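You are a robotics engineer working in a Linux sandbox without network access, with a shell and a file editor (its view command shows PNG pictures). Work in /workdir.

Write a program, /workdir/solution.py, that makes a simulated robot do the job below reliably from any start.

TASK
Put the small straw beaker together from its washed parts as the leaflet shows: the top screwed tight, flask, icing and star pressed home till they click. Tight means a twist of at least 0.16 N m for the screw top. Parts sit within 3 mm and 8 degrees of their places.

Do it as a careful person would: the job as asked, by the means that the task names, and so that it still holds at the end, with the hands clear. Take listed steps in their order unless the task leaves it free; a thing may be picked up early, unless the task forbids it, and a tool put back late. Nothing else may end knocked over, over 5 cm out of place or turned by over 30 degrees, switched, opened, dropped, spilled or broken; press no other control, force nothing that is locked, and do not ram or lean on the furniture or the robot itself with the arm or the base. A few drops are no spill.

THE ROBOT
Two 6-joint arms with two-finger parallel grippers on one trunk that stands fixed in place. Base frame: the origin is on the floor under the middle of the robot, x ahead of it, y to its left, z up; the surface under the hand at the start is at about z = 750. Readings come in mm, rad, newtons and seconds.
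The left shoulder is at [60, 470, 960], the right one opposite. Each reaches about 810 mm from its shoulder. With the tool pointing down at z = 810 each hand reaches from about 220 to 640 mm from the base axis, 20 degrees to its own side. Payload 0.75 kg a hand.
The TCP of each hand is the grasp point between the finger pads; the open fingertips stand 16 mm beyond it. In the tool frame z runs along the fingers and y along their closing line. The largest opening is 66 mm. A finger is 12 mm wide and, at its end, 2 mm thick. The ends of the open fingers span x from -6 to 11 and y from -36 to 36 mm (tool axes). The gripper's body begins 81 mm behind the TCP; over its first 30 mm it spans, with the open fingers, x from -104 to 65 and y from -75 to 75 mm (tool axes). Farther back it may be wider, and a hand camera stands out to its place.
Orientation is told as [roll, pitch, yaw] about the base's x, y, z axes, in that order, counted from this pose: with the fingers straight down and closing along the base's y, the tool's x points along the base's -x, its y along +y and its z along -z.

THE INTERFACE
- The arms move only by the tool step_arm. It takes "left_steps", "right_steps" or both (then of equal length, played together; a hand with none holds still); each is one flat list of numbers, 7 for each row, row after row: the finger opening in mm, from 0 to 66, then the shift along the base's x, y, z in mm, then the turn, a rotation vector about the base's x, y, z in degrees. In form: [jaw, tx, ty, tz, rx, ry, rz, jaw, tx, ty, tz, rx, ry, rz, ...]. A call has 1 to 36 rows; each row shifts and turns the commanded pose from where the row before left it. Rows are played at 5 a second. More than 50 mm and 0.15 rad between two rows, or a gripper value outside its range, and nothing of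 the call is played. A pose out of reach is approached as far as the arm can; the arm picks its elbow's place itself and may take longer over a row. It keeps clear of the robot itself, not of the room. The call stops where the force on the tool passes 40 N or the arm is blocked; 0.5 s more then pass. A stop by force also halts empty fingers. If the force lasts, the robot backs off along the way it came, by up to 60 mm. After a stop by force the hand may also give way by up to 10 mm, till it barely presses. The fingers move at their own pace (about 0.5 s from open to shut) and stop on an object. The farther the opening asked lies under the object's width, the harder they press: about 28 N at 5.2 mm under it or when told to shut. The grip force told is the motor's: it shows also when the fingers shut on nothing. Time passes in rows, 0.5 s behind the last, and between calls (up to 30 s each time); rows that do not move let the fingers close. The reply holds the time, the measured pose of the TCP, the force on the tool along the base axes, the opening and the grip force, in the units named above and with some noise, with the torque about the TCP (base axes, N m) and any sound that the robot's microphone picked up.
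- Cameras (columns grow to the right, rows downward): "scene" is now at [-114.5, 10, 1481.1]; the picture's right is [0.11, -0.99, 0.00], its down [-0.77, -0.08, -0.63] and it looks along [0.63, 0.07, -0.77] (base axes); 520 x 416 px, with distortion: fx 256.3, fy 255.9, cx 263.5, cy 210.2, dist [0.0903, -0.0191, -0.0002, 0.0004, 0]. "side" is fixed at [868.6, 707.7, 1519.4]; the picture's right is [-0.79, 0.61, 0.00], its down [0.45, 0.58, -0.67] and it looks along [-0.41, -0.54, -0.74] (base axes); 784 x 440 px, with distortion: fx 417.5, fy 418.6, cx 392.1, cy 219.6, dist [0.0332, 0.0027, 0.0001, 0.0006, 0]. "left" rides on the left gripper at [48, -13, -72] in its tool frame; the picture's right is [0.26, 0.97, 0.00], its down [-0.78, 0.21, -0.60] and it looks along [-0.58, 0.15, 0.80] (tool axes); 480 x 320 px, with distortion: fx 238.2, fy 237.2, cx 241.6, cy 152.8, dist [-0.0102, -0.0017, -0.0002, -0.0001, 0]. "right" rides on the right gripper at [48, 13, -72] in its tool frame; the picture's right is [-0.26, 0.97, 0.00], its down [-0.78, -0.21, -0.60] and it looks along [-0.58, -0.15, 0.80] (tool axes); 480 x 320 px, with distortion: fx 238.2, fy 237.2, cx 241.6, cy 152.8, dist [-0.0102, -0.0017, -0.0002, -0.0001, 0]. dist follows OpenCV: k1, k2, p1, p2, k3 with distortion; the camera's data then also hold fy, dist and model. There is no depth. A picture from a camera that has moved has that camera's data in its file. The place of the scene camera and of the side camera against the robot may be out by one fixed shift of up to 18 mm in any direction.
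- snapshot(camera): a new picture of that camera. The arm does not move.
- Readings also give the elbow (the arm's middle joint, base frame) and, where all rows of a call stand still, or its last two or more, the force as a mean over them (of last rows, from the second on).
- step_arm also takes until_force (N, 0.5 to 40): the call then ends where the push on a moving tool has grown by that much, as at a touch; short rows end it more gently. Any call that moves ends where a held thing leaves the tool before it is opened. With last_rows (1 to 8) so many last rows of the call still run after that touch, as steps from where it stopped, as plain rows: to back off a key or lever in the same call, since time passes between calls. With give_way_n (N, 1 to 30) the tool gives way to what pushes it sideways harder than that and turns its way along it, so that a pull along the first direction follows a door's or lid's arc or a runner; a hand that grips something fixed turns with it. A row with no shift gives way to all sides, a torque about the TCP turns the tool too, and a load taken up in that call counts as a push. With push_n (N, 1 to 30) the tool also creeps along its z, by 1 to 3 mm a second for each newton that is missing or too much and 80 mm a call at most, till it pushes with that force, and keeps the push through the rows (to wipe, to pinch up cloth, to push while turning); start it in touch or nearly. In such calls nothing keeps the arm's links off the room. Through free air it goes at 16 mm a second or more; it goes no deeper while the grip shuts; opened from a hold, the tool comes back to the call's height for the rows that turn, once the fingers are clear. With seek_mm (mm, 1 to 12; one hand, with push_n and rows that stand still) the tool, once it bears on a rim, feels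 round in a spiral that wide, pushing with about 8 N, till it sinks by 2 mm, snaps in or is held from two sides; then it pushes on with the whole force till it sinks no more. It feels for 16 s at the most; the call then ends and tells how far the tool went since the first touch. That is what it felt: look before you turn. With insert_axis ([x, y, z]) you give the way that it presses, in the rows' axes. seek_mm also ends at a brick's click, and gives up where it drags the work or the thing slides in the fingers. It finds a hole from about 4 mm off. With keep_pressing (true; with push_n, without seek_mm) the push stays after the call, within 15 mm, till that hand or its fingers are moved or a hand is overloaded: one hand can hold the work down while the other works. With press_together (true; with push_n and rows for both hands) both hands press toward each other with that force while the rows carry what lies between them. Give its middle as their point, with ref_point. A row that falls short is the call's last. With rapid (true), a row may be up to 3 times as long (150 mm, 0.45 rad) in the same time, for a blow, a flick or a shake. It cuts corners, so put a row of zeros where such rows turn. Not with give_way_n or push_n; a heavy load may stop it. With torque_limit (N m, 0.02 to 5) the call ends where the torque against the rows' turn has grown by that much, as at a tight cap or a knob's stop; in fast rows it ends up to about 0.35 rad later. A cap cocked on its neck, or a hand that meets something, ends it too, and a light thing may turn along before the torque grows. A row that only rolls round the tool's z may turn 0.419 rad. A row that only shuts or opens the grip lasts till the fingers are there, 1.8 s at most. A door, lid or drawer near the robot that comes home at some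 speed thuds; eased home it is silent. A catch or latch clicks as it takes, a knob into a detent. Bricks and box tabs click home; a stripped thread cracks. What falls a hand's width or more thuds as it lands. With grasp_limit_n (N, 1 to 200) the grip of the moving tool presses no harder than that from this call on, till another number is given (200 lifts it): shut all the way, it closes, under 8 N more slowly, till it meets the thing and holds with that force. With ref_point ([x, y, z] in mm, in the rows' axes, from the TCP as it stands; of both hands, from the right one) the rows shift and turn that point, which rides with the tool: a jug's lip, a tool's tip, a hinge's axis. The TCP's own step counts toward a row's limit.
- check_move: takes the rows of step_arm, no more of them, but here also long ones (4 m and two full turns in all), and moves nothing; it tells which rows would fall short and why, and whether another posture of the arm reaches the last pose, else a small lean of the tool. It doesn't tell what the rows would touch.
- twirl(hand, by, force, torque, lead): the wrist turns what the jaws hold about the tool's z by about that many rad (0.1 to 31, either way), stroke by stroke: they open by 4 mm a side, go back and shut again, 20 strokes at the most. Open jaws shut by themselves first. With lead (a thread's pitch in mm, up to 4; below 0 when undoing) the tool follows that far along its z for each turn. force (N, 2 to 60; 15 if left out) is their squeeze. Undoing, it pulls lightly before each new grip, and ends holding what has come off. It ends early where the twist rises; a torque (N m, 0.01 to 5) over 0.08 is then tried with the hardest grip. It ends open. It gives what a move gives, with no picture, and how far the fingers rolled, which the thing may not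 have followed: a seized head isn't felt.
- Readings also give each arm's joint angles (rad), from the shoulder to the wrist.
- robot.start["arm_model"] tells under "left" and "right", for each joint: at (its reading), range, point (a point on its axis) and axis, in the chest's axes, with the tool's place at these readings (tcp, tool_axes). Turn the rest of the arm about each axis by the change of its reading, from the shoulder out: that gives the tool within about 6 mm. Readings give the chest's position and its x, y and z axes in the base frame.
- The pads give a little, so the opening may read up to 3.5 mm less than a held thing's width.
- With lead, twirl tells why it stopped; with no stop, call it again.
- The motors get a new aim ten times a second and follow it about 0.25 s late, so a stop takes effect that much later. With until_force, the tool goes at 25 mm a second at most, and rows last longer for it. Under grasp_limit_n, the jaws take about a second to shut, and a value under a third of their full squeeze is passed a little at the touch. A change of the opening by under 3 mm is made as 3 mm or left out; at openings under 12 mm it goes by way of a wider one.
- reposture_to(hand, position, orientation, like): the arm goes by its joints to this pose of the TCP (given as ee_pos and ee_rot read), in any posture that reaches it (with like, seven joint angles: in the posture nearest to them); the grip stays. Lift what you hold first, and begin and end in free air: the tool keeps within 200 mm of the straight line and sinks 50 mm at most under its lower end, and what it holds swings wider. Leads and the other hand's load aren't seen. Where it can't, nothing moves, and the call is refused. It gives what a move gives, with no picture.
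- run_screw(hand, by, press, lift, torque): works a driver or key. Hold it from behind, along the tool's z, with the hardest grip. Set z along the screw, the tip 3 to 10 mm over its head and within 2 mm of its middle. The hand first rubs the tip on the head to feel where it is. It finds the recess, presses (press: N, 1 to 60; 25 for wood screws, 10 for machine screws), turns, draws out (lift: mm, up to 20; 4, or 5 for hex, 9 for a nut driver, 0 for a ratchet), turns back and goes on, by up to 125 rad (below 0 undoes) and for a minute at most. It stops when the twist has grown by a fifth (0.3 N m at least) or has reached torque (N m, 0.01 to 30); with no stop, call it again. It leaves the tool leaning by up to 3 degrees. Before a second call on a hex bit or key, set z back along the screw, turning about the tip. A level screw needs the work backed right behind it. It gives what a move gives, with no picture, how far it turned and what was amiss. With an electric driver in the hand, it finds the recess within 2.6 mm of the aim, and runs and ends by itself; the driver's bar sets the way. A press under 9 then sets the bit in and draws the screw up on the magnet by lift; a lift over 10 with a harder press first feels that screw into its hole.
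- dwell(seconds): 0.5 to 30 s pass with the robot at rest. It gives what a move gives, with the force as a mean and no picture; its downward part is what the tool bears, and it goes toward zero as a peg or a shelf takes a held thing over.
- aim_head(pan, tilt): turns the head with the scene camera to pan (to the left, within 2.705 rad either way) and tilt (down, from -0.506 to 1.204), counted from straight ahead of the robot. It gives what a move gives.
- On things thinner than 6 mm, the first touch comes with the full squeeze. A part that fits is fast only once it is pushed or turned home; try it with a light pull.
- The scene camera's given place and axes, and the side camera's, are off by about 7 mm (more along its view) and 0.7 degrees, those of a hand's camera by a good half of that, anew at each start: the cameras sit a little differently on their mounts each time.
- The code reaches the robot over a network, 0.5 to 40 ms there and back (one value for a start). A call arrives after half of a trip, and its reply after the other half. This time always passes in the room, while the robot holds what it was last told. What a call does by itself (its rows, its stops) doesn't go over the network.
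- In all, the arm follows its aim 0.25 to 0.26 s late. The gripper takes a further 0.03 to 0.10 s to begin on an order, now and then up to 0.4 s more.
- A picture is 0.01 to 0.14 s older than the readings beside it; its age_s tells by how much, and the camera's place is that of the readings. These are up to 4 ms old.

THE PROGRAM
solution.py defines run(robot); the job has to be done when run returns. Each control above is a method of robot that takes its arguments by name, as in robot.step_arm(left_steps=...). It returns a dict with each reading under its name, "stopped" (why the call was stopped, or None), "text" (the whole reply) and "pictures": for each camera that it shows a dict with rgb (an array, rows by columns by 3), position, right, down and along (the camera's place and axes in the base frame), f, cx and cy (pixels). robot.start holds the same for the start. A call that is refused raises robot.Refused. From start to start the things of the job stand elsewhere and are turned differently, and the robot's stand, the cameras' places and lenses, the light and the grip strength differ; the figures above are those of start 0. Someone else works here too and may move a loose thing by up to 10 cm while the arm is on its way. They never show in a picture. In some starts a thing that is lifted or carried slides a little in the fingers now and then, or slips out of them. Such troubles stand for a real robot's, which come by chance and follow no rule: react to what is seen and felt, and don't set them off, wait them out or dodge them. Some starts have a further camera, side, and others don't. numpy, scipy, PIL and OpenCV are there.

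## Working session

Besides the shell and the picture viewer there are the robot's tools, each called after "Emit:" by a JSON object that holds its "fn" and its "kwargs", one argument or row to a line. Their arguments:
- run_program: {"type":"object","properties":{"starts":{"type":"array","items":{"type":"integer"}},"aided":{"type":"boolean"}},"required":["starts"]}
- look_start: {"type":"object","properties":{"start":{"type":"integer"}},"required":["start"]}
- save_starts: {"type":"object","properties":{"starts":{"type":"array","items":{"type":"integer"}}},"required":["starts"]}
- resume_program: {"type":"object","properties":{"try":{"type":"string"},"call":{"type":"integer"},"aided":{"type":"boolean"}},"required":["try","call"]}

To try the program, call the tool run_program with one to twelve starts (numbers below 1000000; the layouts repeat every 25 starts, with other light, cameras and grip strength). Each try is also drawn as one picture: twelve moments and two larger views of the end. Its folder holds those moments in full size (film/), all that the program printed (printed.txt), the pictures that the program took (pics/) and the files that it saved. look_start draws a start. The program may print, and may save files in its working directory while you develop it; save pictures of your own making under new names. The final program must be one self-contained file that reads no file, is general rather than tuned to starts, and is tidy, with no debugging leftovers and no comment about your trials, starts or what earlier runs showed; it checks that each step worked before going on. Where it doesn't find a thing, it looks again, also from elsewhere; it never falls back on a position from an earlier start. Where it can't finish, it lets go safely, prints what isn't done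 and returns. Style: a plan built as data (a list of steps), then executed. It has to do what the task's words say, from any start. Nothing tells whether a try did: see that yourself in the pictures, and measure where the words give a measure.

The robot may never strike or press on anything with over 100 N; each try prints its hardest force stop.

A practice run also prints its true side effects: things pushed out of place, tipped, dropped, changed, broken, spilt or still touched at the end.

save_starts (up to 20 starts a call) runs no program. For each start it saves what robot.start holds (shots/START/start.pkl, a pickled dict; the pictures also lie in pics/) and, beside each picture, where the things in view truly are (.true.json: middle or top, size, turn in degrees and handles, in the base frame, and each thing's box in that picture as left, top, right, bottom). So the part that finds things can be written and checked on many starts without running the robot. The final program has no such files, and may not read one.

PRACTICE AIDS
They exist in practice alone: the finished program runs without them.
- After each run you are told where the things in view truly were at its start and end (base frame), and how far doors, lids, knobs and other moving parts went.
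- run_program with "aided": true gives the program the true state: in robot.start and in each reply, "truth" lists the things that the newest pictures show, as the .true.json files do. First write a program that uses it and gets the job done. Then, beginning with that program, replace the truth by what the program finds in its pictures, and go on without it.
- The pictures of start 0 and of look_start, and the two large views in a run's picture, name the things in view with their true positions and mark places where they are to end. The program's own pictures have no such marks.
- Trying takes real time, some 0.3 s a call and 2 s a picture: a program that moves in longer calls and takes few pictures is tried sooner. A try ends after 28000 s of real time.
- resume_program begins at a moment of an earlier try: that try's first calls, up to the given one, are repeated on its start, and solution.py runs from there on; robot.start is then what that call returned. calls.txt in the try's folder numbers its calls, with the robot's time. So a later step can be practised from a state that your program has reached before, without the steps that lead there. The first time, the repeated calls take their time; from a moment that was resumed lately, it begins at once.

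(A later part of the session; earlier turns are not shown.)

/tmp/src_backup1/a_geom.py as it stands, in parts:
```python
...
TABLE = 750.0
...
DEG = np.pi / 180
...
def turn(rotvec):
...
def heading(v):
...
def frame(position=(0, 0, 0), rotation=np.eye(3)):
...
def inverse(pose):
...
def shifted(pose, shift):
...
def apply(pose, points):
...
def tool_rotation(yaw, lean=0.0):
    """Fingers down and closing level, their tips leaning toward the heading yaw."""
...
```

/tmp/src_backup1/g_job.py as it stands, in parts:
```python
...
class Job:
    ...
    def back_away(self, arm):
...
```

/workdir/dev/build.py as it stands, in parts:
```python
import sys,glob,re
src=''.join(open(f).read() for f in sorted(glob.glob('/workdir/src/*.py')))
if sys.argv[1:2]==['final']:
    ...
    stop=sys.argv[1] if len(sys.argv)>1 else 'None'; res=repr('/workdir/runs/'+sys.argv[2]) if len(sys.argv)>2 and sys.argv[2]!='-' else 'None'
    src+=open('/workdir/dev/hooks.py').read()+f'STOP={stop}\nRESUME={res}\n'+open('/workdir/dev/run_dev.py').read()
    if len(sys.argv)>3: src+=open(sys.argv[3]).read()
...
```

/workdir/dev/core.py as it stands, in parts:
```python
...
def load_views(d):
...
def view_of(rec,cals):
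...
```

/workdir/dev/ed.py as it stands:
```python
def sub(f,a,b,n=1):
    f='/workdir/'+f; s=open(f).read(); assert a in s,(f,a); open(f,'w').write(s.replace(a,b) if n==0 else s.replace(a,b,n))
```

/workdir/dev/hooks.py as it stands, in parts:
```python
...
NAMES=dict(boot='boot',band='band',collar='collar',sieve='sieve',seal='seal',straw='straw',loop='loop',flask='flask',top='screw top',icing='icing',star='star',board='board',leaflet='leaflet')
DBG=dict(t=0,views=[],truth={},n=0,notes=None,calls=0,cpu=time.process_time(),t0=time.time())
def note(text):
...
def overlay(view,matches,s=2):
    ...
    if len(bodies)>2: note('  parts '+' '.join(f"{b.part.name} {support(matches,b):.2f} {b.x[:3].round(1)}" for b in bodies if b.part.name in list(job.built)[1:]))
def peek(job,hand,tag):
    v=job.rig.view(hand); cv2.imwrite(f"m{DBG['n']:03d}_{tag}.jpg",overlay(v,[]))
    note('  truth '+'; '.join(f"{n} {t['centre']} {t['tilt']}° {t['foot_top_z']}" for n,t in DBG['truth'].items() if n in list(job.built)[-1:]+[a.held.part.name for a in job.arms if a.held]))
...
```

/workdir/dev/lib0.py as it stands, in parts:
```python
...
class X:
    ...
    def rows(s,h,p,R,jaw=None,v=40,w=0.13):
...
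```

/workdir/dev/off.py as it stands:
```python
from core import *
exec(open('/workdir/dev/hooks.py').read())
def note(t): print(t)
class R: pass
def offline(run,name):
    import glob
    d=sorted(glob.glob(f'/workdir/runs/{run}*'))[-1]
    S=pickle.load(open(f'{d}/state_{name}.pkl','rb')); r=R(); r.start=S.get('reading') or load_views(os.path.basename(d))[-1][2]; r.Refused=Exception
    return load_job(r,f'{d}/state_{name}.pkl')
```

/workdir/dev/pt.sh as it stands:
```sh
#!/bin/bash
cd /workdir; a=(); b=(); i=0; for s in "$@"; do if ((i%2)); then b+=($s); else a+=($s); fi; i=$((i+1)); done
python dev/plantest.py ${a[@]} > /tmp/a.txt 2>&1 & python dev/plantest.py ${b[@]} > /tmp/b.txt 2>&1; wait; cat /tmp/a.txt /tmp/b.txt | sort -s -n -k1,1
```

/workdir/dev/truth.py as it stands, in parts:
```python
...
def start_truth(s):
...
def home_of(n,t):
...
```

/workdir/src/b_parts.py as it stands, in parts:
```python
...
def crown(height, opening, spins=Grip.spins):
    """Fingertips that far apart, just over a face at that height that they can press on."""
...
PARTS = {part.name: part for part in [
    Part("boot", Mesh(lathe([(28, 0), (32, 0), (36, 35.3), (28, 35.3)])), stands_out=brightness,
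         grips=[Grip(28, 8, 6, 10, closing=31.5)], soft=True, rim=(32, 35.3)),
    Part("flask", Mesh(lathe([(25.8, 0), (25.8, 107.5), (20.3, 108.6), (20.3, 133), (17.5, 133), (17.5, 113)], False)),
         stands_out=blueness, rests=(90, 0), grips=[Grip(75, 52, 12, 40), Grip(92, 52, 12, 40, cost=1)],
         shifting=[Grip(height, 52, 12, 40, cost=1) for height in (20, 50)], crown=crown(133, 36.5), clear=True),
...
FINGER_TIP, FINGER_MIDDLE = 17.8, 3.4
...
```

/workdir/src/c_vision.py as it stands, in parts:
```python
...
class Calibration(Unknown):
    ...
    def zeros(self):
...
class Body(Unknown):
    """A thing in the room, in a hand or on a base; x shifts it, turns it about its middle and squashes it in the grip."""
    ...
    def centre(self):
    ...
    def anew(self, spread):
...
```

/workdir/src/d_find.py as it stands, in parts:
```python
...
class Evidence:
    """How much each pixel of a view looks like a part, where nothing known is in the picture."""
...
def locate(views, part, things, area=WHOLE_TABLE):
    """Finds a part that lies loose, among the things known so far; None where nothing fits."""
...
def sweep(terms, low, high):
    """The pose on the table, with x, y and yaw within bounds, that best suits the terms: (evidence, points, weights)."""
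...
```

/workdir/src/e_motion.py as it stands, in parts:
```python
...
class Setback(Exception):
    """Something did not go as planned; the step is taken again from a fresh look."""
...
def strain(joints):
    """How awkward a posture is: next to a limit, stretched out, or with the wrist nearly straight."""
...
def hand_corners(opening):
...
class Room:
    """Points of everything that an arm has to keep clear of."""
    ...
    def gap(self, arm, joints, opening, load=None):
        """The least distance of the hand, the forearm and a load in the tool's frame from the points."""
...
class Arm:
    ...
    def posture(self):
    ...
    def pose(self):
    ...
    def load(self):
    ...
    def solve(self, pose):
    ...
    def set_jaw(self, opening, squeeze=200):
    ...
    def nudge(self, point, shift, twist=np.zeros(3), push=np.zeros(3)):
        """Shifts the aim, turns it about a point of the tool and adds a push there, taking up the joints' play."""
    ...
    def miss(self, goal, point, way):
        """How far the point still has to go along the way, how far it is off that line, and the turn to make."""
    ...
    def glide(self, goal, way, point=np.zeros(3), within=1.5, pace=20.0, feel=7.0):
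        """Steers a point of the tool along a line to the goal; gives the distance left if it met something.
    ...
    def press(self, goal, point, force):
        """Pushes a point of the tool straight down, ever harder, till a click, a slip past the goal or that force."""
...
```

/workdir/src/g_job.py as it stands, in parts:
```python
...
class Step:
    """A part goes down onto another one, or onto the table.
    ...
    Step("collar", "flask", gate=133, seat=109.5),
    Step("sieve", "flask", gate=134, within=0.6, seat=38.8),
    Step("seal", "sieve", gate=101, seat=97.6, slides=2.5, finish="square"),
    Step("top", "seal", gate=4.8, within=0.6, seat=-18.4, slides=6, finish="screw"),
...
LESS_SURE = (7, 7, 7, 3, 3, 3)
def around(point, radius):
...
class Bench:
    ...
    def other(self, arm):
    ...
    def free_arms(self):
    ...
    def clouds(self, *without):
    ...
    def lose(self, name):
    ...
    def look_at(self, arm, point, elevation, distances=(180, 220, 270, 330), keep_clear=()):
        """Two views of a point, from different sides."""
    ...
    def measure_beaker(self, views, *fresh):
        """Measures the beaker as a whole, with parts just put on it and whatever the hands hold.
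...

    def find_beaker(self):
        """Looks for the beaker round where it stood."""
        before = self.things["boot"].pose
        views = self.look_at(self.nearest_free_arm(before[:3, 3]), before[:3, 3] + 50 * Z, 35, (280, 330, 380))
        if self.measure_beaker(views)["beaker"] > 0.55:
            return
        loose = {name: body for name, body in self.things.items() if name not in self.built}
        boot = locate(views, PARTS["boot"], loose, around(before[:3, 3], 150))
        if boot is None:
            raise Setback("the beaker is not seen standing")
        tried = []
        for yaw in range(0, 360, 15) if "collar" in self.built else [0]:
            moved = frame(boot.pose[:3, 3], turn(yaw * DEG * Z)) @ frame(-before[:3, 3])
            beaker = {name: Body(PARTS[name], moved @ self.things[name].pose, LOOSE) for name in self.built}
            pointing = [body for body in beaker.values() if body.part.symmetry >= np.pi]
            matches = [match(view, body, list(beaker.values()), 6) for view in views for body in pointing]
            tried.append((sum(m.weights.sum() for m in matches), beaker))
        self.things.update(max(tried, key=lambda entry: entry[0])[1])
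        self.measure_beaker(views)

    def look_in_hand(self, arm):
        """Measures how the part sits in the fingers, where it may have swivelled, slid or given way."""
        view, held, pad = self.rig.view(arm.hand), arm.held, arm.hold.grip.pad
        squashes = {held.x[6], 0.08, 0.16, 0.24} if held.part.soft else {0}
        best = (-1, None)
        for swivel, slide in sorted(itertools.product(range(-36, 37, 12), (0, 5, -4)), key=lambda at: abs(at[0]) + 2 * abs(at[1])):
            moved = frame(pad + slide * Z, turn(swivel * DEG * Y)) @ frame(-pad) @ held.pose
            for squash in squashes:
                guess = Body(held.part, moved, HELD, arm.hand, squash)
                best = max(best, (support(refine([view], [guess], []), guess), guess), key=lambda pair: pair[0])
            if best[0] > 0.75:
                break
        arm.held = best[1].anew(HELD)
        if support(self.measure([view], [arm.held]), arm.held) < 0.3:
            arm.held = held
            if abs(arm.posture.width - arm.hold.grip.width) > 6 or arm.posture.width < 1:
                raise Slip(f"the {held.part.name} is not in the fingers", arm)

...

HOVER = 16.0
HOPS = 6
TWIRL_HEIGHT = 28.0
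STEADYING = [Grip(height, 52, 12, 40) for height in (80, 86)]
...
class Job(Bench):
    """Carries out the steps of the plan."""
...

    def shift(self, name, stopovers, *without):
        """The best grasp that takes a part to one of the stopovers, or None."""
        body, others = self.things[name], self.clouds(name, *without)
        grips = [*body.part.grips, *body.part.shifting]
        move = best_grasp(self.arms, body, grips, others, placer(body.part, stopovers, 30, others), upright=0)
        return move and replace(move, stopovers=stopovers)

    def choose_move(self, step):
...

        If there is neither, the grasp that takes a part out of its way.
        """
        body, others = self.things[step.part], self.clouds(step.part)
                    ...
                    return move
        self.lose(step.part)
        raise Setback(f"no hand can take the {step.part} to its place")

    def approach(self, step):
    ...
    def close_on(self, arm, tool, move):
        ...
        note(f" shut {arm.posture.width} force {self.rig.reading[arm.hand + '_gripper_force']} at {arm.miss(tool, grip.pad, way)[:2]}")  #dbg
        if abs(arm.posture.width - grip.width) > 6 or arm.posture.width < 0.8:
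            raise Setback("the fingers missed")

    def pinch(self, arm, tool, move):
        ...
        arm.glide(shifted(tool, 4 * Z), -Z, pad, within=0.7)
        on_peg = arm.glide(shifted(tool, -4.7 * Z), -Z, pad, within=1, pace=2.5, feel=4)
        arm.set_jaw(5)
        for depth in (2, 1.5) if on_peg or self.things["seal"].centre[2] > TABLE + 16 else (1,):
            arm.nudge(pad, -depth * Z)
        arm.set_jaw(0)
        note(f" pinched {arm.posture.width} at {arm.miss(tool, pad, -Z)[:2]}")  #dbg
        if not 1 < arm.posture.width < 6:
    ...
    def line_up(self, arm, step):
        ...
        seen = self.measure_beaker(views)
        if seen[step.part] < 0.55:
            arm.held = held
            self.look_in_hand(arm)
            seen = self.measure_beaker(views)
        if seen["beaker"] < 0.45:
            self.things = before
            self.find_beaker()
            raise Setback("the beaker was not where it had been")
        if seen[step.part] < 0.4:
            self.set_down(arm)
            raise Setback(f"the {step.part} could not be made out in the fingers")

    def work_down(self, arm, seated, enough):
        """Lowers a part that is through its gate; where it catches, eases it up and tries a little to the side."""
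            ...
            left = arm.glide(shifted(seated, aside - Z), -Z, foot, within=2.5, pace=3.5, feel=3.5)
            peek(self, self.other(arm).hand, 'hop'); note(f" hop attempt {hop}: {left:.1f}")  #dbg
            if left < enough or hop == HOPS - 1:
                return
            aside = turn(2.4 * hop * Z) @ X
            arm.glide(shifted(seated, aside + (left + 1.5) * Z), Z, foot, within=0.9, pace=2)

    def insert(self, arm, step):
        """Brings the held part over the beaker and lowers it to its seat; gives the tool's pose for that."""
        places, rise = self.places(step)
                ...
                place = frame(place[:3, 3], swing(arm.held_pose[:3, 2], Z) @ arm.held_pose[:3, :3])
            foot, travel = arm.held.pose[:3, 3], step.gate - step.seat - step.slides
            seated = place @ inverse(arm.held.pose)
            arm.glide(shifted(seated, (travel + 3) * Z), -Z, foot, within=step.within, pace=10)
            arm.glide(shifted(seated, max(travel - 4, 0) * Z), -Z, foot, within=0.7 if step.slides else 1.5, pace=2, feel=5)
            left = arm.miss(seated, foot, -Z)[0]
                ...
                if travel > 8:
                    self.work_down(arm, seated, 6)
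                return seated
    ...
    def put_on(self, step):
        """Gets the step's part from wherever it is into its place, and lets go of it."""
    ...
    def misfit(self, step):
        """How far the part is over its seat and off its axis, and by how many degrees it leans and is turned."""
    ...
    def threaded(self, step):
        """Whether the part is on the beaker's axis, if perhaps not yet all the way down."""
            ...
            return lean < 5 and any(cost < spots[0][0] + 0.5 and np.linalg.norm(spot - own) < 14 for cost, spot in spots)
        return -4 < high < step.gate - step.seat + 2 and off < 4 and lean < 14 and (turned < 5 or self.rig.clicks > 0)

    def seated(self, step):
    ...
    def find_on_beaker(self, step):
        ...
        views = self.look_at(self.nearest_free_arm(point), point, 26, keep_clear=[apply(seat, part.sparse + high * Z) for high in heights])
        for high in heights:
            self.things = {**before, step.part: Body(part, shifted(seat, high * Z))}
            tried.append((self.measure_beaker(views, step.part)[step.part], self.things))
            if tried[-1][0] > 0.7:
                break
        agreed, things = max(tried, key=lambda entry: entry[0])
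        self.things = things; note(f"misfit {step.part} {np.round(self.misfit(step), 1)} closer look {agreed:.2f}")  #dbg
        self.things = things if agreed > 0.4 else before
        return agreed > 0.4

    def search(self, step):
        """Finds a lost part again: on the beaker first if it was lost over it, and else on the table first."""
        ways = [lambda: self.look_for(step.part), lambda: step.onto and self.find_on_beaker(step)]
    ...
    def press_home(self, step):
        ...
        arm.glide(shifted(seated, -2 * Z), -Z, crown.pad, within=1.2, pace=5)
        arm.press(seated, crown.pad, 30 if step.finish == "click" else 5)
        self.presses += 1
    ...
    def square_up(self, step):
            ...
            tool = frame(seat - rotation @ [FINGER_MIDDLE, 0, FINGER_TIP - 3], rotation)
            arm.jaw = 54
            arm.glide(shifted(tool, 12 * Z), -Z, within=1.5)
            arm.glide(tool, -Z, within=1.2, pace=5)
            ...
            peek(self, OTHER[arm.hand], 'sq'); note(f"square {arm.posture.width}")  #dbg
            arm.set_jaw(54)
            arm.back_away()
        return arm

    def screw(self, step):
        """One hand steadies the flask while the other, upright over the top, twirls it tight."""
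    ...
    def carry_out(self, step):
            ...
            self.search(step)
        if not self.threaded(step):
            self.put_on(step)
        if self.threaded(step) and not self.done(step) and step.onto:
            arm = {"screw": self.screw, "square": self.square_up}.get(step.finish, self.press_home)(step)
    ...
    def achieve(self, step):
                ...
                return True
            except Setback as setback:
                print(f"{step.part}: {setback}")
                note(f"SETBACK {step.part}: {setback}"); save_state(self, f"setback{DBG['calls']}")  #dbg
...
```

```bash
cd /workdir/dev; cat > e1.py <<'EOF'
from ed import sub
g='src/g_job.py'
sub(g,'''    Step("sieve", "flask", gate=134, within=0.6, seat=38.8),
    Step("seal", "sieve", gate=101, seat=97.6, slides=2.5, finish="square"),''','''    Step("sieve", "flask", gate=134, within=0.6, seat=38.8, slides=13),
    Step("seal", "sieve", gate=101, seat=97.6, slides=2, finish="square"),''')
sub(g,'HOPS = 6','HOPS = 4')
# pinch with a controlled depth
sub(g,'''        on_peg = arm.glide(shifted(tool, -4.7 * Z), -Z, pad, within=1, pace=2.5, feel=4)
        arm.set_jaw(5)
        for depth in (2, 1.5) if on_peg or self.things["seal"].centre[2] > TABLE + 16 else (1,):
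            arm.nudge(pad, -depth * Z)
        arm.set_jaw(0)
''','''        on_peg = arm.glide(shifted(tool, -PINCH * Z), -Z, pad, within=1, pace=2.5, feel=4)
        deep = shifted(tool, -(PINCH + max(2 - on_peg, 0) * (on_peg > 0)) * Z)
        arm.set_jaw(5)
        for _ in range(6):
            ahead = arm.miss(deep, pad, -Z)[0]
            note(f"   pinch ahead {ahead:.1f} off {arm.miss(deep, pad, -Z)[1].round(1)} force {arm.force} width {arm.posture.width}")  #dbg
            if abs(ahead) < 0.7:
                break
            arm.nudge(pad, -np.clip(0.8 * ahead, -1.5, 1.5) * Z)
        arm.set_jaw(0)
''')
sub(g,'HOVER = 16.0\n','HOVER = 16.0\nPINCH = 4.7\n')
sub(g,'''        if abs(arm.posture.width - grip.width) > 6 or arm.posture.width < 0.8:
            raise Setback("the fingers missed")''','''        if not max(0.65 * grip.width - 2, 0.8) < arm.posture.width < grip.width + 6:
            raise Setback("the fingers missed")''')
# work_down
sub(g,'''    def work_down(self, arm, seated, enough):''','''    def work_down(self, arm, seated):''')
sub(g,'''            peek(self, self.other(arm).hand, 'hop'); note(f" hop attempt {hop}: {left:.1f}")  #dbg
            if left < enough or hop == HOPS - 1:
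                return
            aside = turn(2.4 * hop * Z) @ X
            arm.glide(shifted(seated, aside + (left + 1.5) * Z), Z, foot, within=0.9, pace=2)
''','''            note(f" hop attempt {hop}: {left:.1f}")  #dbg
            if left < 6 or hop == HOPS - 1:
                return
            peek(self, self.other(arm).hand, 'hop')  #dbg
            aside, drag = turn(2.4 * hop * Z) @ X, arm.drag
            arm.glide(shifted(seated, aside + (left + 1.5) * Z), Z, foot, within=1.2, pace=2)
            arm.way, arm.drag = -Z, drag
''')
sub(g,'self.work_down(arm, seated, 6)','self.work_down(arm, seated)')
sub(g,'''            foot, travel = arm.held.pose[:3, 3], step.gate - step.seat - step.slides
            seated = place @ inverse(arm.held.pose)
            arm.glide(shifted(seated, (travel + 3) * Z), -Z, foot, within=step.within, pace=10)
''','''            foot, seated = arm.held.pose[:3, 3], place @ inverse(arm.held.pose)
            gate = apply(self.things[step.onto].pose, step.gate * Z)[2]
            if arm.hold.grip.closing:
                seated = shifted(seated, max(gate + 1.5 - apply(seated, hand_corners(0))[:, 2].min(), 0) * Z)
            travel = max(gate - apply(seated, foot)[2], 0)
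            seated = shifted(seated, dbg_offset(step))  #dbg
            arm.glide(shifted(seated, (travel + 3) * Z), -Z, foot, within=step.within, pace=10)
''')
sub(g,'arm.press(seated, crown.pad, 30 if step.finish == "click" else 5)','arm.press(seated, crown.pad, 30 if step.finish == "click" else min(5 + 7 * self.presses, 20))')
sub(g,'''        return -4 < high < step.gate - step.seat + 2 and off < 4 and lean < 14 and (turned < 5 or self.rig.clicks > 0)
''','''        leeway = 1.7 if step.finish == "square" else 1
        return (-4 < high < step.gate - step.seat + 2 and off < 4 * leeway and lean < 14 * leeway
                and (turned < 5 or self.rig.clicks > 0))
''')
sub(g,'''            arm.jaw = 54
''','''            arm.jaw = 60
''')
sub(g,'''            arm.set_jaw(54)
            arm.back_away()
        return arm
''','''            arm.set_jaw(54)
            arm.back_away()
        self.presses += 1
        return arm
''')
sub(g,'''        if not self.threaded(step):
            self.put_on(step)
''','''        if not self.threaded(step) or self.presses > 2 and not self.seated(step):
            self.put_on(step)
''')
sub(g,'''            except Setback as setback:
                print(f"{step.part}: {setback}")''','''            except (Setback, np.linalg.LinAlgError) as setback:
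                print(f"{step.part}: {setback}")''')
# find_beaker
s=open('/workdir/'+g).read()
a=s.index('    def find_beaker(self):'); b=s.index('    def look_in_hand')
s=s[:a]+'''    def trace_beaker(self, views):
        """Searches the views for the beaker within a hand's width of where it stood; tells whether it is there."""
        before, random = dict(self.things), np.random.default_rng(0)
        foot = before["boot"].pose[:3, 3] * [1, 1, 0] + TABLE * Z
        known = [*(body for name, body in before.items() if name not in self.built), *(arm.held for arm in self.arms if arm.held)]
        terms = []
        for name in {"boot", "flask", "band", "collar", "top", "icing"} & set(self.built):
            points = random.permutation(apply(before[name].pose, PARTS[name].sparse) - foot)[:40]
            terms.append(([Evidence(view, PARTS[name], known) for view in views], points, np.ones(len(points))))
        moved = sweep(terms, (*(foot[:2] - 130), -np.pi / 2), (*(foot[:2] + 130), np.pi / 2)) @ frame(-foot)
        self.things.update({name: Body(PARTS[name], moved @ before[name].pose) for name in self.built})
        agreed = [self.measure_beaker(views)["beaker"] for _ in range(2)][-1]
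        note(f"  traced beaker to {self.things['boot'].pose[:3, 3].round()} from {foot.round()} {agreed:.2f}")  #dbg
        if agreed < 0.5:
            self.things = before
        return agreed >= 0.5

    def find_beaker(self, views):
        """Finds a beaker that has been moved: in these views, or else in wider ones."""
        held, point = [arm.held for arm in self.arms], self.things["boot"].pose[:3, 3] + 50 * Z
        found = self.trace_beaker(views)
        for arm in self.free_arms():
            found = found or self.trace_beaker(self.look_at(arm, point, 40, (300, 350, 400)))
        for arm, body in zip(self.arms, held):
            arm.held = body
        if not found:
            raise Setback("the beaker is not seen standing")

'''+s[b:]
open('/workdir/'+g,'w').write(s)
sub(g,'''        if seen[step.part] < 0.55:
            arm.held = held
            self.look_in_hand(arm)
            seen = self.measure_beaker(views)
        if seen["beaker"] < 0.45:
            self.things = before
            self.find_beaker()
            raise Setback("the beaker was not where it had been")
''','''        if seen["beaker"] < 0.45:
            self.things, arm.held = before, held
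            self.find_beaker(views)
            raise Setback("the beaker was not where it had been")
        if seen[step.part] < 0.55:
            arm.held = held
            self.look_in_hand(arm)
            seen = self.measure_beaker(views)
''')
sub(g,'''        for high in heights:
            self.things = {**before, step.part: Body(part, shifted(seat, high * Z))}
            tried.append((self.measure_beaker(views, step.part)[step.part], self.things))
            if tried[-1][0] > 0.7:
                break
        agreed, things = max(tried, key=lambda entry: entry[0])
''','''        for high in heights:
            self.things = {**before, step.part: Body(part, shifted(seat, high * Z))}
            seen = self.measure_beaker(views, step.part)
            tried.append((seen[step.part], seen["beaker"], self.things))
            if seen[step.part] > 0.7:
                break
        agreed, standing, things = max(tried, key=lambda entry: entry[0])
        if step.onto and agreed < 0.4 and standing < 0.3:
            self.things = before
            self.find_beaker(views)
            self.last_seen[step.part] = shifted(self.things[step.onto].pose @ inverse(before[step.onto].pose) @ last, 0)
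''')
sub('dev/hooks.py','def peek(job','''def dbg_offset(step):
    if step.part=='seal' and DBG.get('seal_off'):
        DBG['seal_off']=False; a=np.random.uniform(0,6.3); note(f'OFFSET seal {a:.1f}'); return turn(a*Z)@X*2.5+2.5*Z
    return np.zeros(3)
def peek(job''')
EOF
python e1.py; cd ..; python dev/build.py None; sed -n '/def find_on_beaker/,/def press_home/p' src/g_job.py
```

```text
2258 lines
    def find_on_beaker(self, step):
        """Looks for a part at all heights over its seat; tells whether it was found."""
        before, part, tried = self.things, PARTS[step.part], []
        last = self.last_seen.get(step.part, np.eye(4))
        seat = frame(apply(before[step.onto].pose, step.seat * Z) if step.onto else last[:3, 3], turn(heading(last[:, 0]) * Z))
        heights = np.arange(0, step.gate - step.seat + 6, 8)
        point = apply(seat, part.mesh.vertices[:, 2].max() * Z)
        views = self.look_at(self.nearest_free_arm(point), point, 26, keep_clear=[apply(seat, part.sparse + high * Z) for high in heights])
        for high in heights:
            self.things = {**before, step.part: Body(part, shifted(seat, high * Z))}
            seen = self.measure_beaker(views, step.part)
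            tried.append((seen[step.part], seen["beaker"], self.things))
            if seen[step.part] > 0.7:
                break
        agreed, standing, things = max(tried, key=lambda entry: entry[0])
        if step.onto and agreed < 0.4 and standing < 0.3:
            self.things = before
            self.find_beaker(views)
            self.last_seen[step.part] = shifted(self.things[step.onto].pose @ inverse(before[step.onto].pose) @ last, 0)
        self.things = things; note(f"misfit {step.part} {np.round(self.misfit(step), 1)} closer look {agreed:.2f}")  #dbg
        self.things = things if agreed > 0.4 else before
        return agreed > 0.4

    def search(self, step):
        """Finds a lost part again: on the beaker first if it was lost over it, and else on the table first."""
        ways = [lambda: self.look_for(step.part), lambda: step.onto and self.find_on_beaker(step)]
        if step.onto and np.linalg.norm((self.last_seen.get(step.part, 0) - self.things[step.onto].pose)[:2, 3]) < 30:
            ways.reverse()
        if not any(way() for way in ways):
            raise Setback(f"the {step.part} is nowhere to be seen")

    def press_home(self, step):
```

```bash
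cd /workdir/dev; cat > e1.py <<'EOF'
from ed import sub
g='src/g_job.py'
sub(g,'''        if step.onto and agreed < 0.4 and standing < 0.3:
            self.things = before
            self.find_beaker(views)
            self.last_seen[step.part] = shifted(self.things[step.onto].pose @ inverse(before[step.onto].pose) @ last, 0)
        self.things = things; note(f"misfit {step.part} {np.round(self.misfit(step), 1)} closer look {agreed:.2f}")  #dbg
        self.things = things if agreed > 0.4 else before
''','''        self.things = things; note(f"misfit {step.part} {np.round(self.misfit(step), 1)} closer look {agreed:.2f} {standing:.2f}")  #dbg
        self.things = things if agreed > 0.4 else before
        if step.onto and agreed <= 0.4 and standing < 0.3:
            self.find_beaker(views)
''')
sub(g,'''        """Finds a beaker that has been moved: in these views, or else in wider ones."""''','''        """Looks for a beaker that is not where it was, in these views or else in wider ones, and has the step taken anew."""''')
sub(g,'''        if not found:
            raise Setback("the beaker is not seen standing")
''','''        raise Setback("the beaker has been moved" if found else "the beaker is not seen standing")
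''')
sub(g,'''            self.find_beaker(views)
            raise Setback("the beaker was not where it had been")
''','''            self.find_beaker(views)
''')
EOF
python e1.py; cat > t4.py <<'EOF'
from off import *
import sys,time
run,state=sys.argv[1:3]; idx=[int(a) for a in sys.argv[3:]]
L=load_views(run)
def sketch(job,views,matches,bodies):
    for k,v in enumerate(views): cv2.imwrite(f"/tmp/tb_{k}.jpg",overlay(v,matches))
for trial,(dx,dy,yaw) in enumerate([(0,0,0),(20,-10,.3),(-60,70,1.0),(90,30,-.6)]):
    job=offline(run,state); cals={a.hand:a.calibration for a in job.arms}
    V=[view_of(L[i-1],cals) for i in idx]
    for v in V: v.spread*=LESS_SURE
    foot=job.things['boot'].pose[:3,3]; M=frame(foot+[dx,dy,0],turn(yaw*Z))@frame(-foot)
    for n in job.built: job.things[n]=Body(PARTS[n],M@job.things[n].pose)
    t=time.time(); ok=job.trace_beaker(V); print(ok,round(time.time()-t,1),'truth',V[-1].truth['boot']['centre'],V[-1].truth.get('collar',{}).get('yaw'),'collar' in job.built and heading(job.things['collar'].pose[:,0])/DEG)
EOF
python t4.py 040_start102 setback436 65 66 67; python t4.py 040_start102 setback436 69 70;  python t4.py 040_start102 setback308 48 49 50; python t4.py 040_start102 flask 26 27;  python t4.py 040_start102 band 36 37
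```

```text
Traceback (most recent call last):
  File "/workdir/dev/t4.py", line 13, in <module>
    t=time.time(); ok=job.trace_beaker(V); print(ok,round(time.time()-t,1),'truth',V[-1].truth['boot']['centre'],V[-1].truth.get('collar',{}).get('yaw'),'collar' in job.built and heading(job.things['collar'].pose[:,0])/DEG)
                      ~~~~~~~~~~~~~~~~^^^
  File "/workdir/src/g_job.py", line 217, in trace_beaker
    agreed = [self.measure_beaker(views)["beaker"] for _ in range(2)][-1]
              ~~~~~~~~~~~~~~~~~~~^^^^^^^
  File "/workdir/src/g_job.py", line 202, in measure_beaker
    matches = self.measure(views, [*others, *beaker])
  File "/workdir/src/g_job.py", line 181, in measure
    sketch(self, views, matches, bodies)  #dbg
    ^^^^^^
NameError: name 'sketch' is not defined
Traceback (most recent call last):
  File "/workdir/dev/t4.py", line 13, in <module>
    t=time.time(); ok=job.trace_beaker(V); print(ok,round(time.time()-t,1),'truth',V[-1].truth['boot']['centre'],V[-1].truth.get('collar',{}).get('yaw'),'collar' in job.built and heading(job.things['collar'].pose[:,0])/DEG)
                      ~~~~~~~~~~~~~~~~^^^
  File "/workdir/src/g_job.py", line 217, in trace_beaker
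    agreed = [self.measure_beaker(views)["beaker"] for _ in range(2)][-1]
              ~~~~~~~~~~~~~~~~~~~^^^^^^^
  File "/workdir/src/g_job.py", line 202, in measure_beaker
    matches = self.measure(views, [*others, *beaker])
  File "/workdir/src/g_job.py", line 181, in measure
    sketch(self, views, matches, bodies)  #dbg
    ^^^^^^
NameError: name 'sketch' is not defined
Traceback (most recent call last):
  File "/workdir/dev/t4.py", line 13, in <module>
    t=time.time(); ok=job.trace_beaker(V); print(ok,round(time.time()-t,1),'truth',V[-1].truth['boot']['centre'],V[-1].truth.get('collar',{}).get('yaw'),'collar' in job.built and heading(job.things['collar'].pose[:,0])/DEG)
                      ~~~~~~~~~~~~~~~~^^^
  File "/workdir/src/g_job.py", line 217, in trace_beaker
    agreed = [self.measure_beaker(views)["beaker"] for _ in range(2)][-1]
              ~~~~~~~~~~~~~~~~~~~^^^^^^^
  File "/workdir/src/g_job.py", line 202, in measure_beaker
    matches = self.measure(views, [*others, *beaker])
  File "/workdir/src/g_job.py", line 181, in measure
    sketch(self, views, matches, bodies)  #dbg
    ^^^^^^
NameError: name 'sketch' is not defined
Traceback (most recent call last):
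  File "/workdir/dev/t4.py", line 13, in <module>
    t=time.time(); ok=job.trace_beaker(V); print(ok,round(time.time()-t,1),'truth',V[-1].truth['boot']['centre'],V[-1].truth.get('collar',{}).get('yaw'),'collar' in job.built and heading(job.things['collar'].pose[:,0])/DEG)
                      ~~~~~~~~~~~~~~~~^^^
  File "/workdir/src/g_job.py", line 217, in trace_beaker
    agreed = [self.measure_beaker(views)["beaker"] for _ in range(2)][-1]
              ~~~~~~~~~~~~~~~~~~~^^^^^^^
  File "/workdir/src/g_job.py", line 202, in measure_beaker
    matches = self.measure(views, [*others, *beaker])
  File "/workdir/src/g_job.py", line 181, in measure
    sketch(self, views, matches, bodies)  #dbg
    ^^^^^^
NameError: name 'sketch' is not defined
Traceback (most recent call last):
  File "/workdir/dev/t4.py", line 13, in <module>
    t=time.time(); ok=job.trace_beaker(V); print(ok,round(time.time()-t,1),'truth',V[-1].truth['boot']['centre'],V[-1].truth.get('collar',{}).get('yaw'),'collar' in job.built and heading(job.things['collar'].pose[:,0])/DEG)
                      ~~~~~~~~~~~~~~~~^^^
  File "/workdir/src/g_job.py", line 217, in trace_beaker
    agreed = [self.measure_beaker(views)["beaker"] for _ in range(2)][-1]
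              ~~~~~~~~~~~~~~~~~~~^^^^^^^
  File "/workdir/src/g_job.py", line 202, in measure_beaker
    matches = self.measure(views, [*others, *beaker])
  File "/workdir/src/g_job.py", line 181, in measure
    sketch(self, views, matches, bodies)  #dbg
    ^^^^^^
NameError: name 'sketch' is not defined
```

```bash
cd /workdir/dev; sed -i 's/^for trial,/import off,core\ncore.sketch=sketch; core.note=lambda t: print(t) if "traced" in t else 0\nfor trial,/' t4.py; head -12 t4.py | tail -5;  python t4.py 040_start102 setback436 65 66 67; python t4.py 040_start102 setback436 69 70;  python t4.py 040_start102 setback308 48 49 50; python t4.py 040_start102 flask 26 27;  python t4.py 040_start102 band 36 37
```

```text
core.sketch=sketch; core.note=lambda t: print(t) if "traced" in t else 0
for trial,(dx,dy,yaw) in enumerate([(0,0,0),(20,-10,.3),(-60,70,1.0),(90,30,-.6)]):
    job=offline(run,state); cals={a.hand:a.calibration for a in job.arms}
    V=[view_of(L[i-1],cals) for i in idx]
    for v in V: v.spread*=LESS_SURE
  traced beaker to [173. 139. 750.] from [303. -43. 750.] 0.13
False 3.1 truth [288.0, -56.0, 813.0] 1.0 2.5626657774731023
  traced beaker to [178. 138. 750.] from [323. -53. 750.] 0.14
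False 3.2 truth [288.0, -56.0, 813.0] 1.0 19.7513996313978
  traced beaker to [174. 135. 750.] from [243.  27. 750.] 0.10
False 3.3 truth [288.0, -56.0, 813.0] 1.0 59.85844529055542
  traced beaker to [320. -40. 751.] from [393. -13. 750.] 0.16
False 3.7 truth [288.0, -56.0, 813.0] 1.0 -31.814801930376287
  traced beaker to [297. 114. 750.] from [303. -43. 750.] 0.24
False 2.3 truth [287.0, -56.0, 814.0] 1.0 2.5626657774731023
  traced beaker to [302. 121. 750.] from [323. -53. 750.] 0.25
False 2.3 truth [287.0, -56.0, 814.0] 1.0 19.7513996313978
  traced beaker to [116. 219. 750.] from [243.  27. 750.] 0.20
False 1.9 truth [287.0, -56.0, 814.0] 1.0 59.85844529055542
  traced beaker to [522. 102. 750.] from [393. -13. 750.] 0.17
False 2.2 truth [287.0, -56.0, 814.0] 1.0 -31.814801930376287
  traced beaker to [305. -48. 750.] from [305. -44. 750.] 0.60
True 2.8 truth [298.0, -46.0, 767.0] -1.0 False
  traced beaker to [305. -48. 750.] from [325. -54. 750.] 0.72
True 2.8 truth [298.0, -46.0, 767.0] -1.0 False
  traced beaker to [305. -48. 750.] from [245.  26. 750.] 0.73
True 2.9 truth [298.0, -46.0, 767.0] -1.0 False
  traced beaker to [305. -47. 750.] from [395. -14. 750.] 0.72
True 2.7 truth [298.0, -46.0, 767.0] -1.0 False
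  traced beaker to [195.  67. 750.] from [304.  -7. 750.] 0.38
False 0.5 truth [296.0, -7.0, 767.0] 14.0 False
  traced beaker to [195.  67. 750.] from [324. -17. 750.] 0.35
False 0.5 truth [296.0, -7.0, 767.0] 14.0 False
  traced beaker to [196.  66. 750.] from [244.  63. 750.] 0.41
False 0.5 truth [296.0, -7.0, 767.0] 14.0 False
  traced beaker to [227.  38. 750.] from [394.  23. 750.] 0.43
False 0.5 truth [296.0, -7.0, 767.0] 14.0 False
  traced beaker to [306.  -8. 750.] from [307.  -8. 750.] 0.74
True 1.0 truth [299.0, -8.0, 767.0] 14.0 False
  traced beaker to [306.  -8. 750.] from [327. -18. 750.] 0.72
True 1.0 truth [299.0, -8.0, 767.0] 14.0 False
  traced beaker to [306.  -8. 750.] from [247.  62. 750.] 0.73
True 1.0 truth [299.0, -8.0, 767.0] 14.0 False
  traced beaker to [306.  -8. 750.] from [397.  22. 750.] 0.72
True 1.0 truth [299.0, -8.0, 767.0] 14.0 False
```

```bash
cd /workdir/dev; cat > e1.py <<'EOF'
from ed import sub
g='src/g_job.py'
s=open('/workdir/'+g).read()
a=s.index('    def trace_beaker(self'); b=s.index('    def find_beaker')
s=s[:a]+'''    def trace_beaker(self, views):
        """Searches the views for the beaker within a hand's width of where it stood; tells whether it is there."""
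        before, random = dict(self.things), np.random.default_rng(0)
        foot = before["boot"].pose[:3, 3] * [1, 1, 0] + TABLE * Z
        known = {name: body for name, body in before.items() if name not in self.built}
        known.update({arm.hand: arm.held for arm in self.arms if arm.held})
        terms = []
        for name in [name for name in ("boot", "flask", "band", "collar", "top", "icing") if name in self.built]:
            points = random.permutation(apply(before[name].pose, PARTS[name].sparse) - foot)[:40]
            terms.append(([Evidence(view, PARTS[name], known.values()) for view in views], points, np.ones(len(points))))
        boot = locate(views, PARTS["boot"], known, around(foot, 130)) if len(terms) == 1 else None
        stand = boot.pose if boot else sweep(terms, (*(foot[:2] - 130), -np.pi / 2), (*(foot[:2] + 130), np.pi / 2))
        self.things.update({name: Body(PARTS[name], stand @ frame(-foot) @ before[name].pose) for name in self.built})
        agreed = [self.measure_beaker(views)["beaker"] for _ in range(2)][-1]
        note(f"  traced beaker to {self.things['boot'].pose[:3, 3].round()} from {foot.round()} {agreed:.2f}")  #dbg
        if agreed < 0.5:
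            self.things = before
        return agreed >= 0.5

'''+s[b:]
open('/workdir/'+g,'w').write(s)
EOF
python e1.py; python t4.py 040_start102 flask 26 27; python t4.py 040_start102 sieve 61 62;  python t4.py 040_start102 straw 121 122 2>&1 | tail -8; ls ../runs/040_start102/ | grep -E "^m1[0-4].*_2_" | tr '\n' ' '
```

```text
  traced beaker to [305.  -7. 750.] from [304.  -7. 750.] 0.70
True 1.1 truth [296.0, -7.0, 767.0] 14.0 False
  traced beaker to [305.  -7. 750.] from [324. -17. 750.] 0.70
True 0.9 truth [296.0, -7.0, 767.0] 14.0 False
  traced beaker to [305.  -7. 750.] from [244.  63. 750.] 0.70
True 0.9 truth [296.0, -7.0, 767.0] 14.0 False
  traced beaker to [305.  -7. 750.] from [394.  23. 750.] 0.70
True 0.9 truth [296.0, -7.0, 767.0] 14.0 False
  traced beaker to [306. -46. 750.] from [306. -46. 750.] 0.78
True 2.0 truth [299.0, -46.0, 767.0] 0.0 0.2601527490536913
  traced beaker to [306. -46. 750.] from [326. -56. 750.] 0.79
True 2.1 truth [299.0, -46.0, 767.0] 0.0 0.26969712600756074
  traced beaker to [306. -46. 750.] from [246.  24. 750.] 0.79
True 2.1 truth [299.0, -46.0, 767.0] 0.0 0.2596719930281554
  traced beaker to [306. -46. 750.] from [396. -16. 750.] 0.79
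True 2.1 truth [299.0, -46.0, 767.0] 0.0 0.2692610984503119
  traced beaker to [294. -57. 751.] from [294. -60. 750.] 0.45
False 3.2 truth [286.0, -59.0, 767.0] 0.0 0.5224057588558965
  traced beaker to [294. -57. 750.] from [314. -70. 750.] 0.45
False 3.2 truth [286.0, -59.0, 767.0] 0.0 17.711139612780592
  traced beaker to [294. -57. 751.] from [234.  10. 750.] 0.46
False 3.2 truth [286.0, -59.0, 767.0] 0.0 57.81818527193822
  traced beaker to [294. -57. 751.] from [384. -30. 750.] 0.46
False 3.2 truth [286.0, -59.0, 767.0] 0.0 -33.855061948993495
m106_2_seal.jpg m114_2_top.jpg m128_2_straw.jpg m136_2_loop.jpg m144_2_icing.jpg 
```

```bash
cd /workdir/dev; python t1.py star 6; cat plantest.py; python - <<'EOF'
from truth import *
D=start_truth(6)
for k,t in D.items(): print(k,t['centre'],t['yaw'],t['tilt'])
EOF
ls ../shots/6/pics
```

```text
6 {'name': 'small star cap', 'centre': [686.0, -168.0, 757.0], 'size': [40.0, 15.0, 58.0], 'yaw': 22.0, 'tilt': 93, 'foot_top_z': [748.0, 766.0], 'box': [532, 277, 557, 297]}
 lowest 749.622800795263
 fing 4.0 [ 8. 29. 12.] box -9.9 [ 61. -25. -83.] head 2.0  g36 right lean 125 spin 270 strain 2.0 back 0.5 alone 2.0 gap -3.9 room -3.9 above 1.6
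 fing 3.1 [ 5. 30. 16.] box -10.4 [ 60.  -5. -82.] head 1.9  g38 right lean 125 spin 270 strain 2.2 back 0.5 alone 1.6 gap -4.4 room -4.4 above 1.5
 fing 3.1 [ 5. 30. 14.] box -10.5 [ 60.  -5. -85.] head -0.1  g37 right lean 125 spin 270 strain 2.6 back 0.5 alone -0.0 gap -4.5 room -4.5 above 1.0
 fing 3.2 [ 1. 30. 18.] box -11.3 [ 28.  68. -86.] head 2.0  g34 right lean 125 spin 270 strain 2.5 back 0.5 alone 1.7 gap -5.3 room -5.3 above 0.8
 fing 3.3 [  7. -30.  18.] box -11.3 [-66. -13. -91.] head 1.8  g40 right lean -125 spin 90 strain 2.8 back 0.8 alone 1.8 gap -5.3 room -5.3 above 2.2
from truth import *
import sys,time,core
class Fake:
    Refused=RuntimeError
    def __init__(s,n): s.start=pickle.load(open(f'/workdir/shots/{n}/start.pkl','rb'))
def nothing(*a): pass
core.log_view=core.calibrate_mount=core.note=nothing
for n in (map(int,sys.argv[1:]) if sys.argv[1:] else range(25)):
    job=Job(Fake(n)); D=start_truth(n); job.things={k:Body(PARTS[k],home_of(k,t)) for k,t in D.items()}; out=[]; t0=time.time()
    for st in PLAN:
        place=job.places(st)[0][0][1]
        if st.onto is None and job.threaded(st): out.append('boot stays'); place=job.things['boot'].pose
        else:
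          try:
            for k in range(4):
                m=job.choose_move(st); G=[*m.part.grips,*m.part.shifting]
                out.append(f"{m.part.name[:3]}:{m.arm.hand[0]}{m.cost:.0f}/{m.hold.lean}"+(f"g{G.index(m.hold.grip)}" if m.hold.grip is not G[0] else '')+('>>' if m.stopovers else ''))
                place=m.place; job.things[m.part.name]=Body(m.part,place)
                if not m.stopovers: break
          except Setback as e: out.append(st.part+':NONE')
        job.things[st.part]=Body(PARTS[st.part],frame(place[:3,3]-st.slides*Z,place[:3,:3])); job.built[st.part]=job.built.get(st.onto,0)+st.seat
        if PARTS[st.part].crown and not best_grasp(job.arms,job.things[st.part],[PARTS[st.part].crown],job.clouds(st.part)): out.append('NOCROWN')
    print(n,job.things['boot'].pose[:2,3].round(),*out,f'{time.time()-t0:.0f}s',flush=True)
boot [339.0, 48.0, 767.0] -44.0 0
band [530.0, 342.0, 766.0] 63.0 0
collar [433.0, -223.0, 782.0] -92.0 0
sieve [682.0, 515.0, 801.0] 5.0 0
seal [510.0, -45.0, 774.0] -90.0 0
straw [595.0, -235.0, 828.0] -90.0 0
loop [510.0, -139.0, 774.0] -90.0 0
flask [554.0, 69.0, 776.0] 163.0 90
top [459.0, 239.0, 770.0] -102.0 0
icing [438.0, 446.0, 759.0] -104.0 0
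star [686.0, -168.0, 757.0] 22.0 93
board [550.0, -140.0, 791.0] -90.0 0
000_left.json
000_left.png
000_left.true.json
000_right.json
000_right.png
000_right.true.json
000_scene.json
000_scene.png
000_scene.true.json
000_side.json
000_side.png
000_side.true.json
```

```bash
cd /workdir/dev; cat > t5.py <<'EOF'
from truth import *
import sys,core
class Fake:
    Refused=RuntimeError
    def __init__(s,n): s.start=pickle.load(open(f'/workdir/shots/{n}/start.pkl','rb'))
def nothing(*a): pass
core.log_view=core.calibrate_mount=core.note=nothing
n=6; job=Job(Fake(n)); D=start_truth(n); job.things={k:Body(PARTS[k],home_of(k,t)) for k,t in D.items() if k in('board','star','leaflet')}; body=job.things['star']
print(body.pose.round(2))
own=apply(body.pose,body.part.cloud); room=Room(job.clouds('star')); alone=Room([own]); rows=[]
for h in (38,11,29):
  c=apply(body.pose,[0,0,h])
  for arm in job.arms:
    for yaw in range(-90,120,5):
        for lean in range(10,90,4):
          for flip in (0,1):
            R=tool_rotation(yaw*DEG,lean*DEG)@turn(flip*np.pi*Z)
            T=frame(c-R@[FINGER_MIDDLE,0,FINGER_TIP-1.5],R); q=arm.solve(T)
            if strain(q)<np.inf:
                g=room.gap(arm,q,60); rows.append((round(g,1),h,arm.hand,yaw,lean,flip,round(strain(q),1),round(alone.gap(arm,q,66),1),round(alone.gap(arm,q,46),1)))
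for r in sorted(rows)[::-1][:30]: print(r)
EOF
python t5.py
```

```text
[[   0.93    0.02    0.37  675.24]
 [   0.37   -0.05   -0.93 -141.38]
 [   0.      1.     -0.05  758.5 ]
 [   0.      0.      0.      1.  ]]
(np.float64(-1.5), 29, 'right', 35, 34, 0, np.float64(3.2), np.float64(2.6), np.float64(-2.6))
(np.float64(-1.8), 38, 'right', 15, 34, 1, np.float64(2.9), np.float64(-3.5), np.float64(-3.3))
(np.float64(-2.0), 29, 'right', 30, 34, 0, np.float64(2.8), np.float64(2.6), np.float64(-2.4))
(np.float64(-2.4), 11, 'right', 30, 34, 0, np.float64(3.0), np.float64(-2.0), np.float64(-2.3))
(np.float64(-2.7), 29, 'right', 20, 34, 1, np.float64(4.7), np.float64(2.4), np.float64(-2.9))
(np.float64(-2.9), 38, 'right', 15, 34, 0, np.float64(3.1), np.float64(-3.5), np.float64(-3.3))
(np.float64(-2.9), 29, 'right', 20, 34, 0, np.float64(2.8), np.float64(2.6), np.float64(-2.9))
(np.float64(-3.1), 38, 'right', 55, 46, 0, np.float64(3.3), np.float64(1.4), np.float64(1.4))
(np.float64(-3.1), 29, 'right', 25, 34, 0, np.float64(2.7), np.float64(2.6), np.float64(-2.7))
(np.float64(-3.3), 38, 'right', 30, 34, 0, np.float64(2.7), np.float64(-2.4), np.float64(-2.5))
(np.float64(-3.3), 38, 'right', 25, 34, 0, np.float64(2.6), np.float64(-2.7), np.float64(-2.4))
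(np.float64(-3.3), 11, 'right', 45, 38, 0, np.float64(2.6), np.float64(-2.8), np.float64(-2.8))
(np.float64(-3.4), 38, 'right', 35, 34, 0, np.float64(3.1), np.float64(-1.7), np.float64(-2.0))
(np.float64(-3.4), 38, 'right', 20, 34, 0, np.float64(2.7), np.float64(-2.9), np.float64(-2.9))
(np.float64(-3.7), 11, 'right', 40, 38, 0, np.float64(2.0), np.float64(-2.6), np.float64(-2.8))
(np.float64(-3.8), 38, 'right', 40, 34, 1, np.float64(3.2), np.float64(-0.8), np.float64(-1.7))
(np.float64(-4.3), 38, 'right', 35, 34, 1, np.float64(2.9), np.float64(-1.7), np.float64(-2.0))
(np.float64(-4.7), 11, 'right', 35, 38, 0, np.float64(1.8), np.float64(-2.4), np.float64(-2.6))
(np.float64(-5.0), 29, 'right', 40, 34, 1, np.float64(3.2), np.float64(2.4), np.float64(-2.6))
(np.float64(-5.1), 38, 'right', 15, 38, 1, np.float64(2.0), np.float64(-3.6), np.float64(-3.4))
(np.float64(-5.1), 29, 'right', 35, 34, 1, np.float64(3.0), np.float64(2.4), np.float64(-2.6))
(np.float64(-5.6), 38, 'right', 50, 42, 1, np.float64(2.4), np.float64(1.5), np.float64(-0.6))
(np.float64(-5.7), 29, 'right', 20, 38, 1, np.float64(2.8), np.float64(2.2), np.float64(-2.9))
(np.float64(-5.8), 11, 'right', 30, 38, 0, np.float64(1.7), np.float64(-2.3), np.float64(-2.4))
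(np.float64(-6.5), 11, 'right', 35, 34, 1, np.float64(3.5), np.float64(-2.4), np.float64(-2.4))
(np.float64(-6.6), 29, 'right', 55, 46, 1, np.float64(2.9), np.float64(0.1), np.float64(-1.1))
(np.float64(-6.6), 29, 'right', 55, 46, 0, np.float64(3.1), np.float64(1.9), np.float64(-1.1))
(np.float64(-6.7), 29, 'right', 55, 50, 0, np.float64(2.7), np.float64(1.7), np.float64(-1.1))
(np.float64(-6.9), 38, 'right', 55, 46, 1, np.float64(3.1), np.float64(-0.4), np.float64(-0.4))
(np.float64(-6.9), 29, 'right', 20, 38, 0, np.float64(1.6), np.float64(2.4), np.float64(-2.9))
```

View /workdir/shots/6/pics/000_side.png

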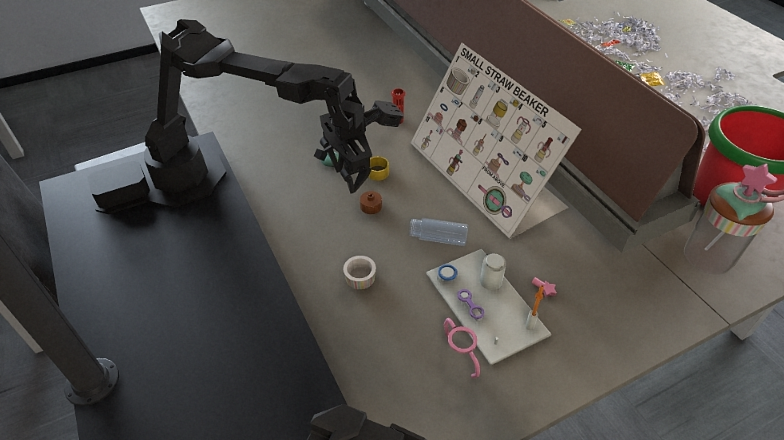

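```bash
cd /workdir/dev; cat > e1.py <<'EOF'
from ed import sub
g='src/g_job.py'
sub(g,'''    def shift(self, name, stopovers, *without):
        """The best grasp that takes a part to one of the stopovers, or None."""
        body, others = self.things[name], self.clouds(name, *without)
''','''    def shift(self, name, stopovers, *without, brushing=0.0):
        """The best grasp that takes a part to one of the stopovers, or None; brushing counts the things that much less tall."""
        body = self.things[name]
        others = [cloud - brushing * (cloud - TABLE) * Z for cloud in self.clouds(name, *without)]
''')
sub(g,'''        self.lose(step.part)
        raise Setback(f"no hand can take the {step.part} to its place")
''','''        for brushing in (0.08, 0.16):
            move = self.shift(step.part, stopovers, brushing=brushing)
            if move:
                return move
        self.lose(step.part)
        raise Setback(f"no hand can take the {step.part} to its place")
''')
sub(g,'''        If there is neither, the grasp that takes a part out of its way.
''','''        If there is neither, the grasp that takes a part out of its way, or at last one with less room to spare.
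''')
sub('dev/hooks.py',"DBG=dict(t=0,","DBG=dict(seal_off=True,t=0,")
EOF
python e1.py; cd ..; time dev/pt.sh 6 5; python dev/build.py None
```

```text
5 [300.   0.] boo:l1/0 fla:l3/-30 ban:l1/0 col:r1/10 sie:l1/10 sea:r2/30 top:l1/10 str:r1/20 loo:r1/10 ici:l2/0 sta:r11/-65g25>> sta:r5/50g2 53s
6 [300.   0.] boo:l1/0 fla:l3/-30 ban:l1/10 col:r1/0 sie:l1/20 sea:r2/30 top:l1/10 str:r1/20 loo:r1/10 ici:l2/0 sta:r15/125g34>> sta:r5/50g2 52s
2261 lines
real	0m54.414s
user	1m46.320s
sys	0m0.235s
```

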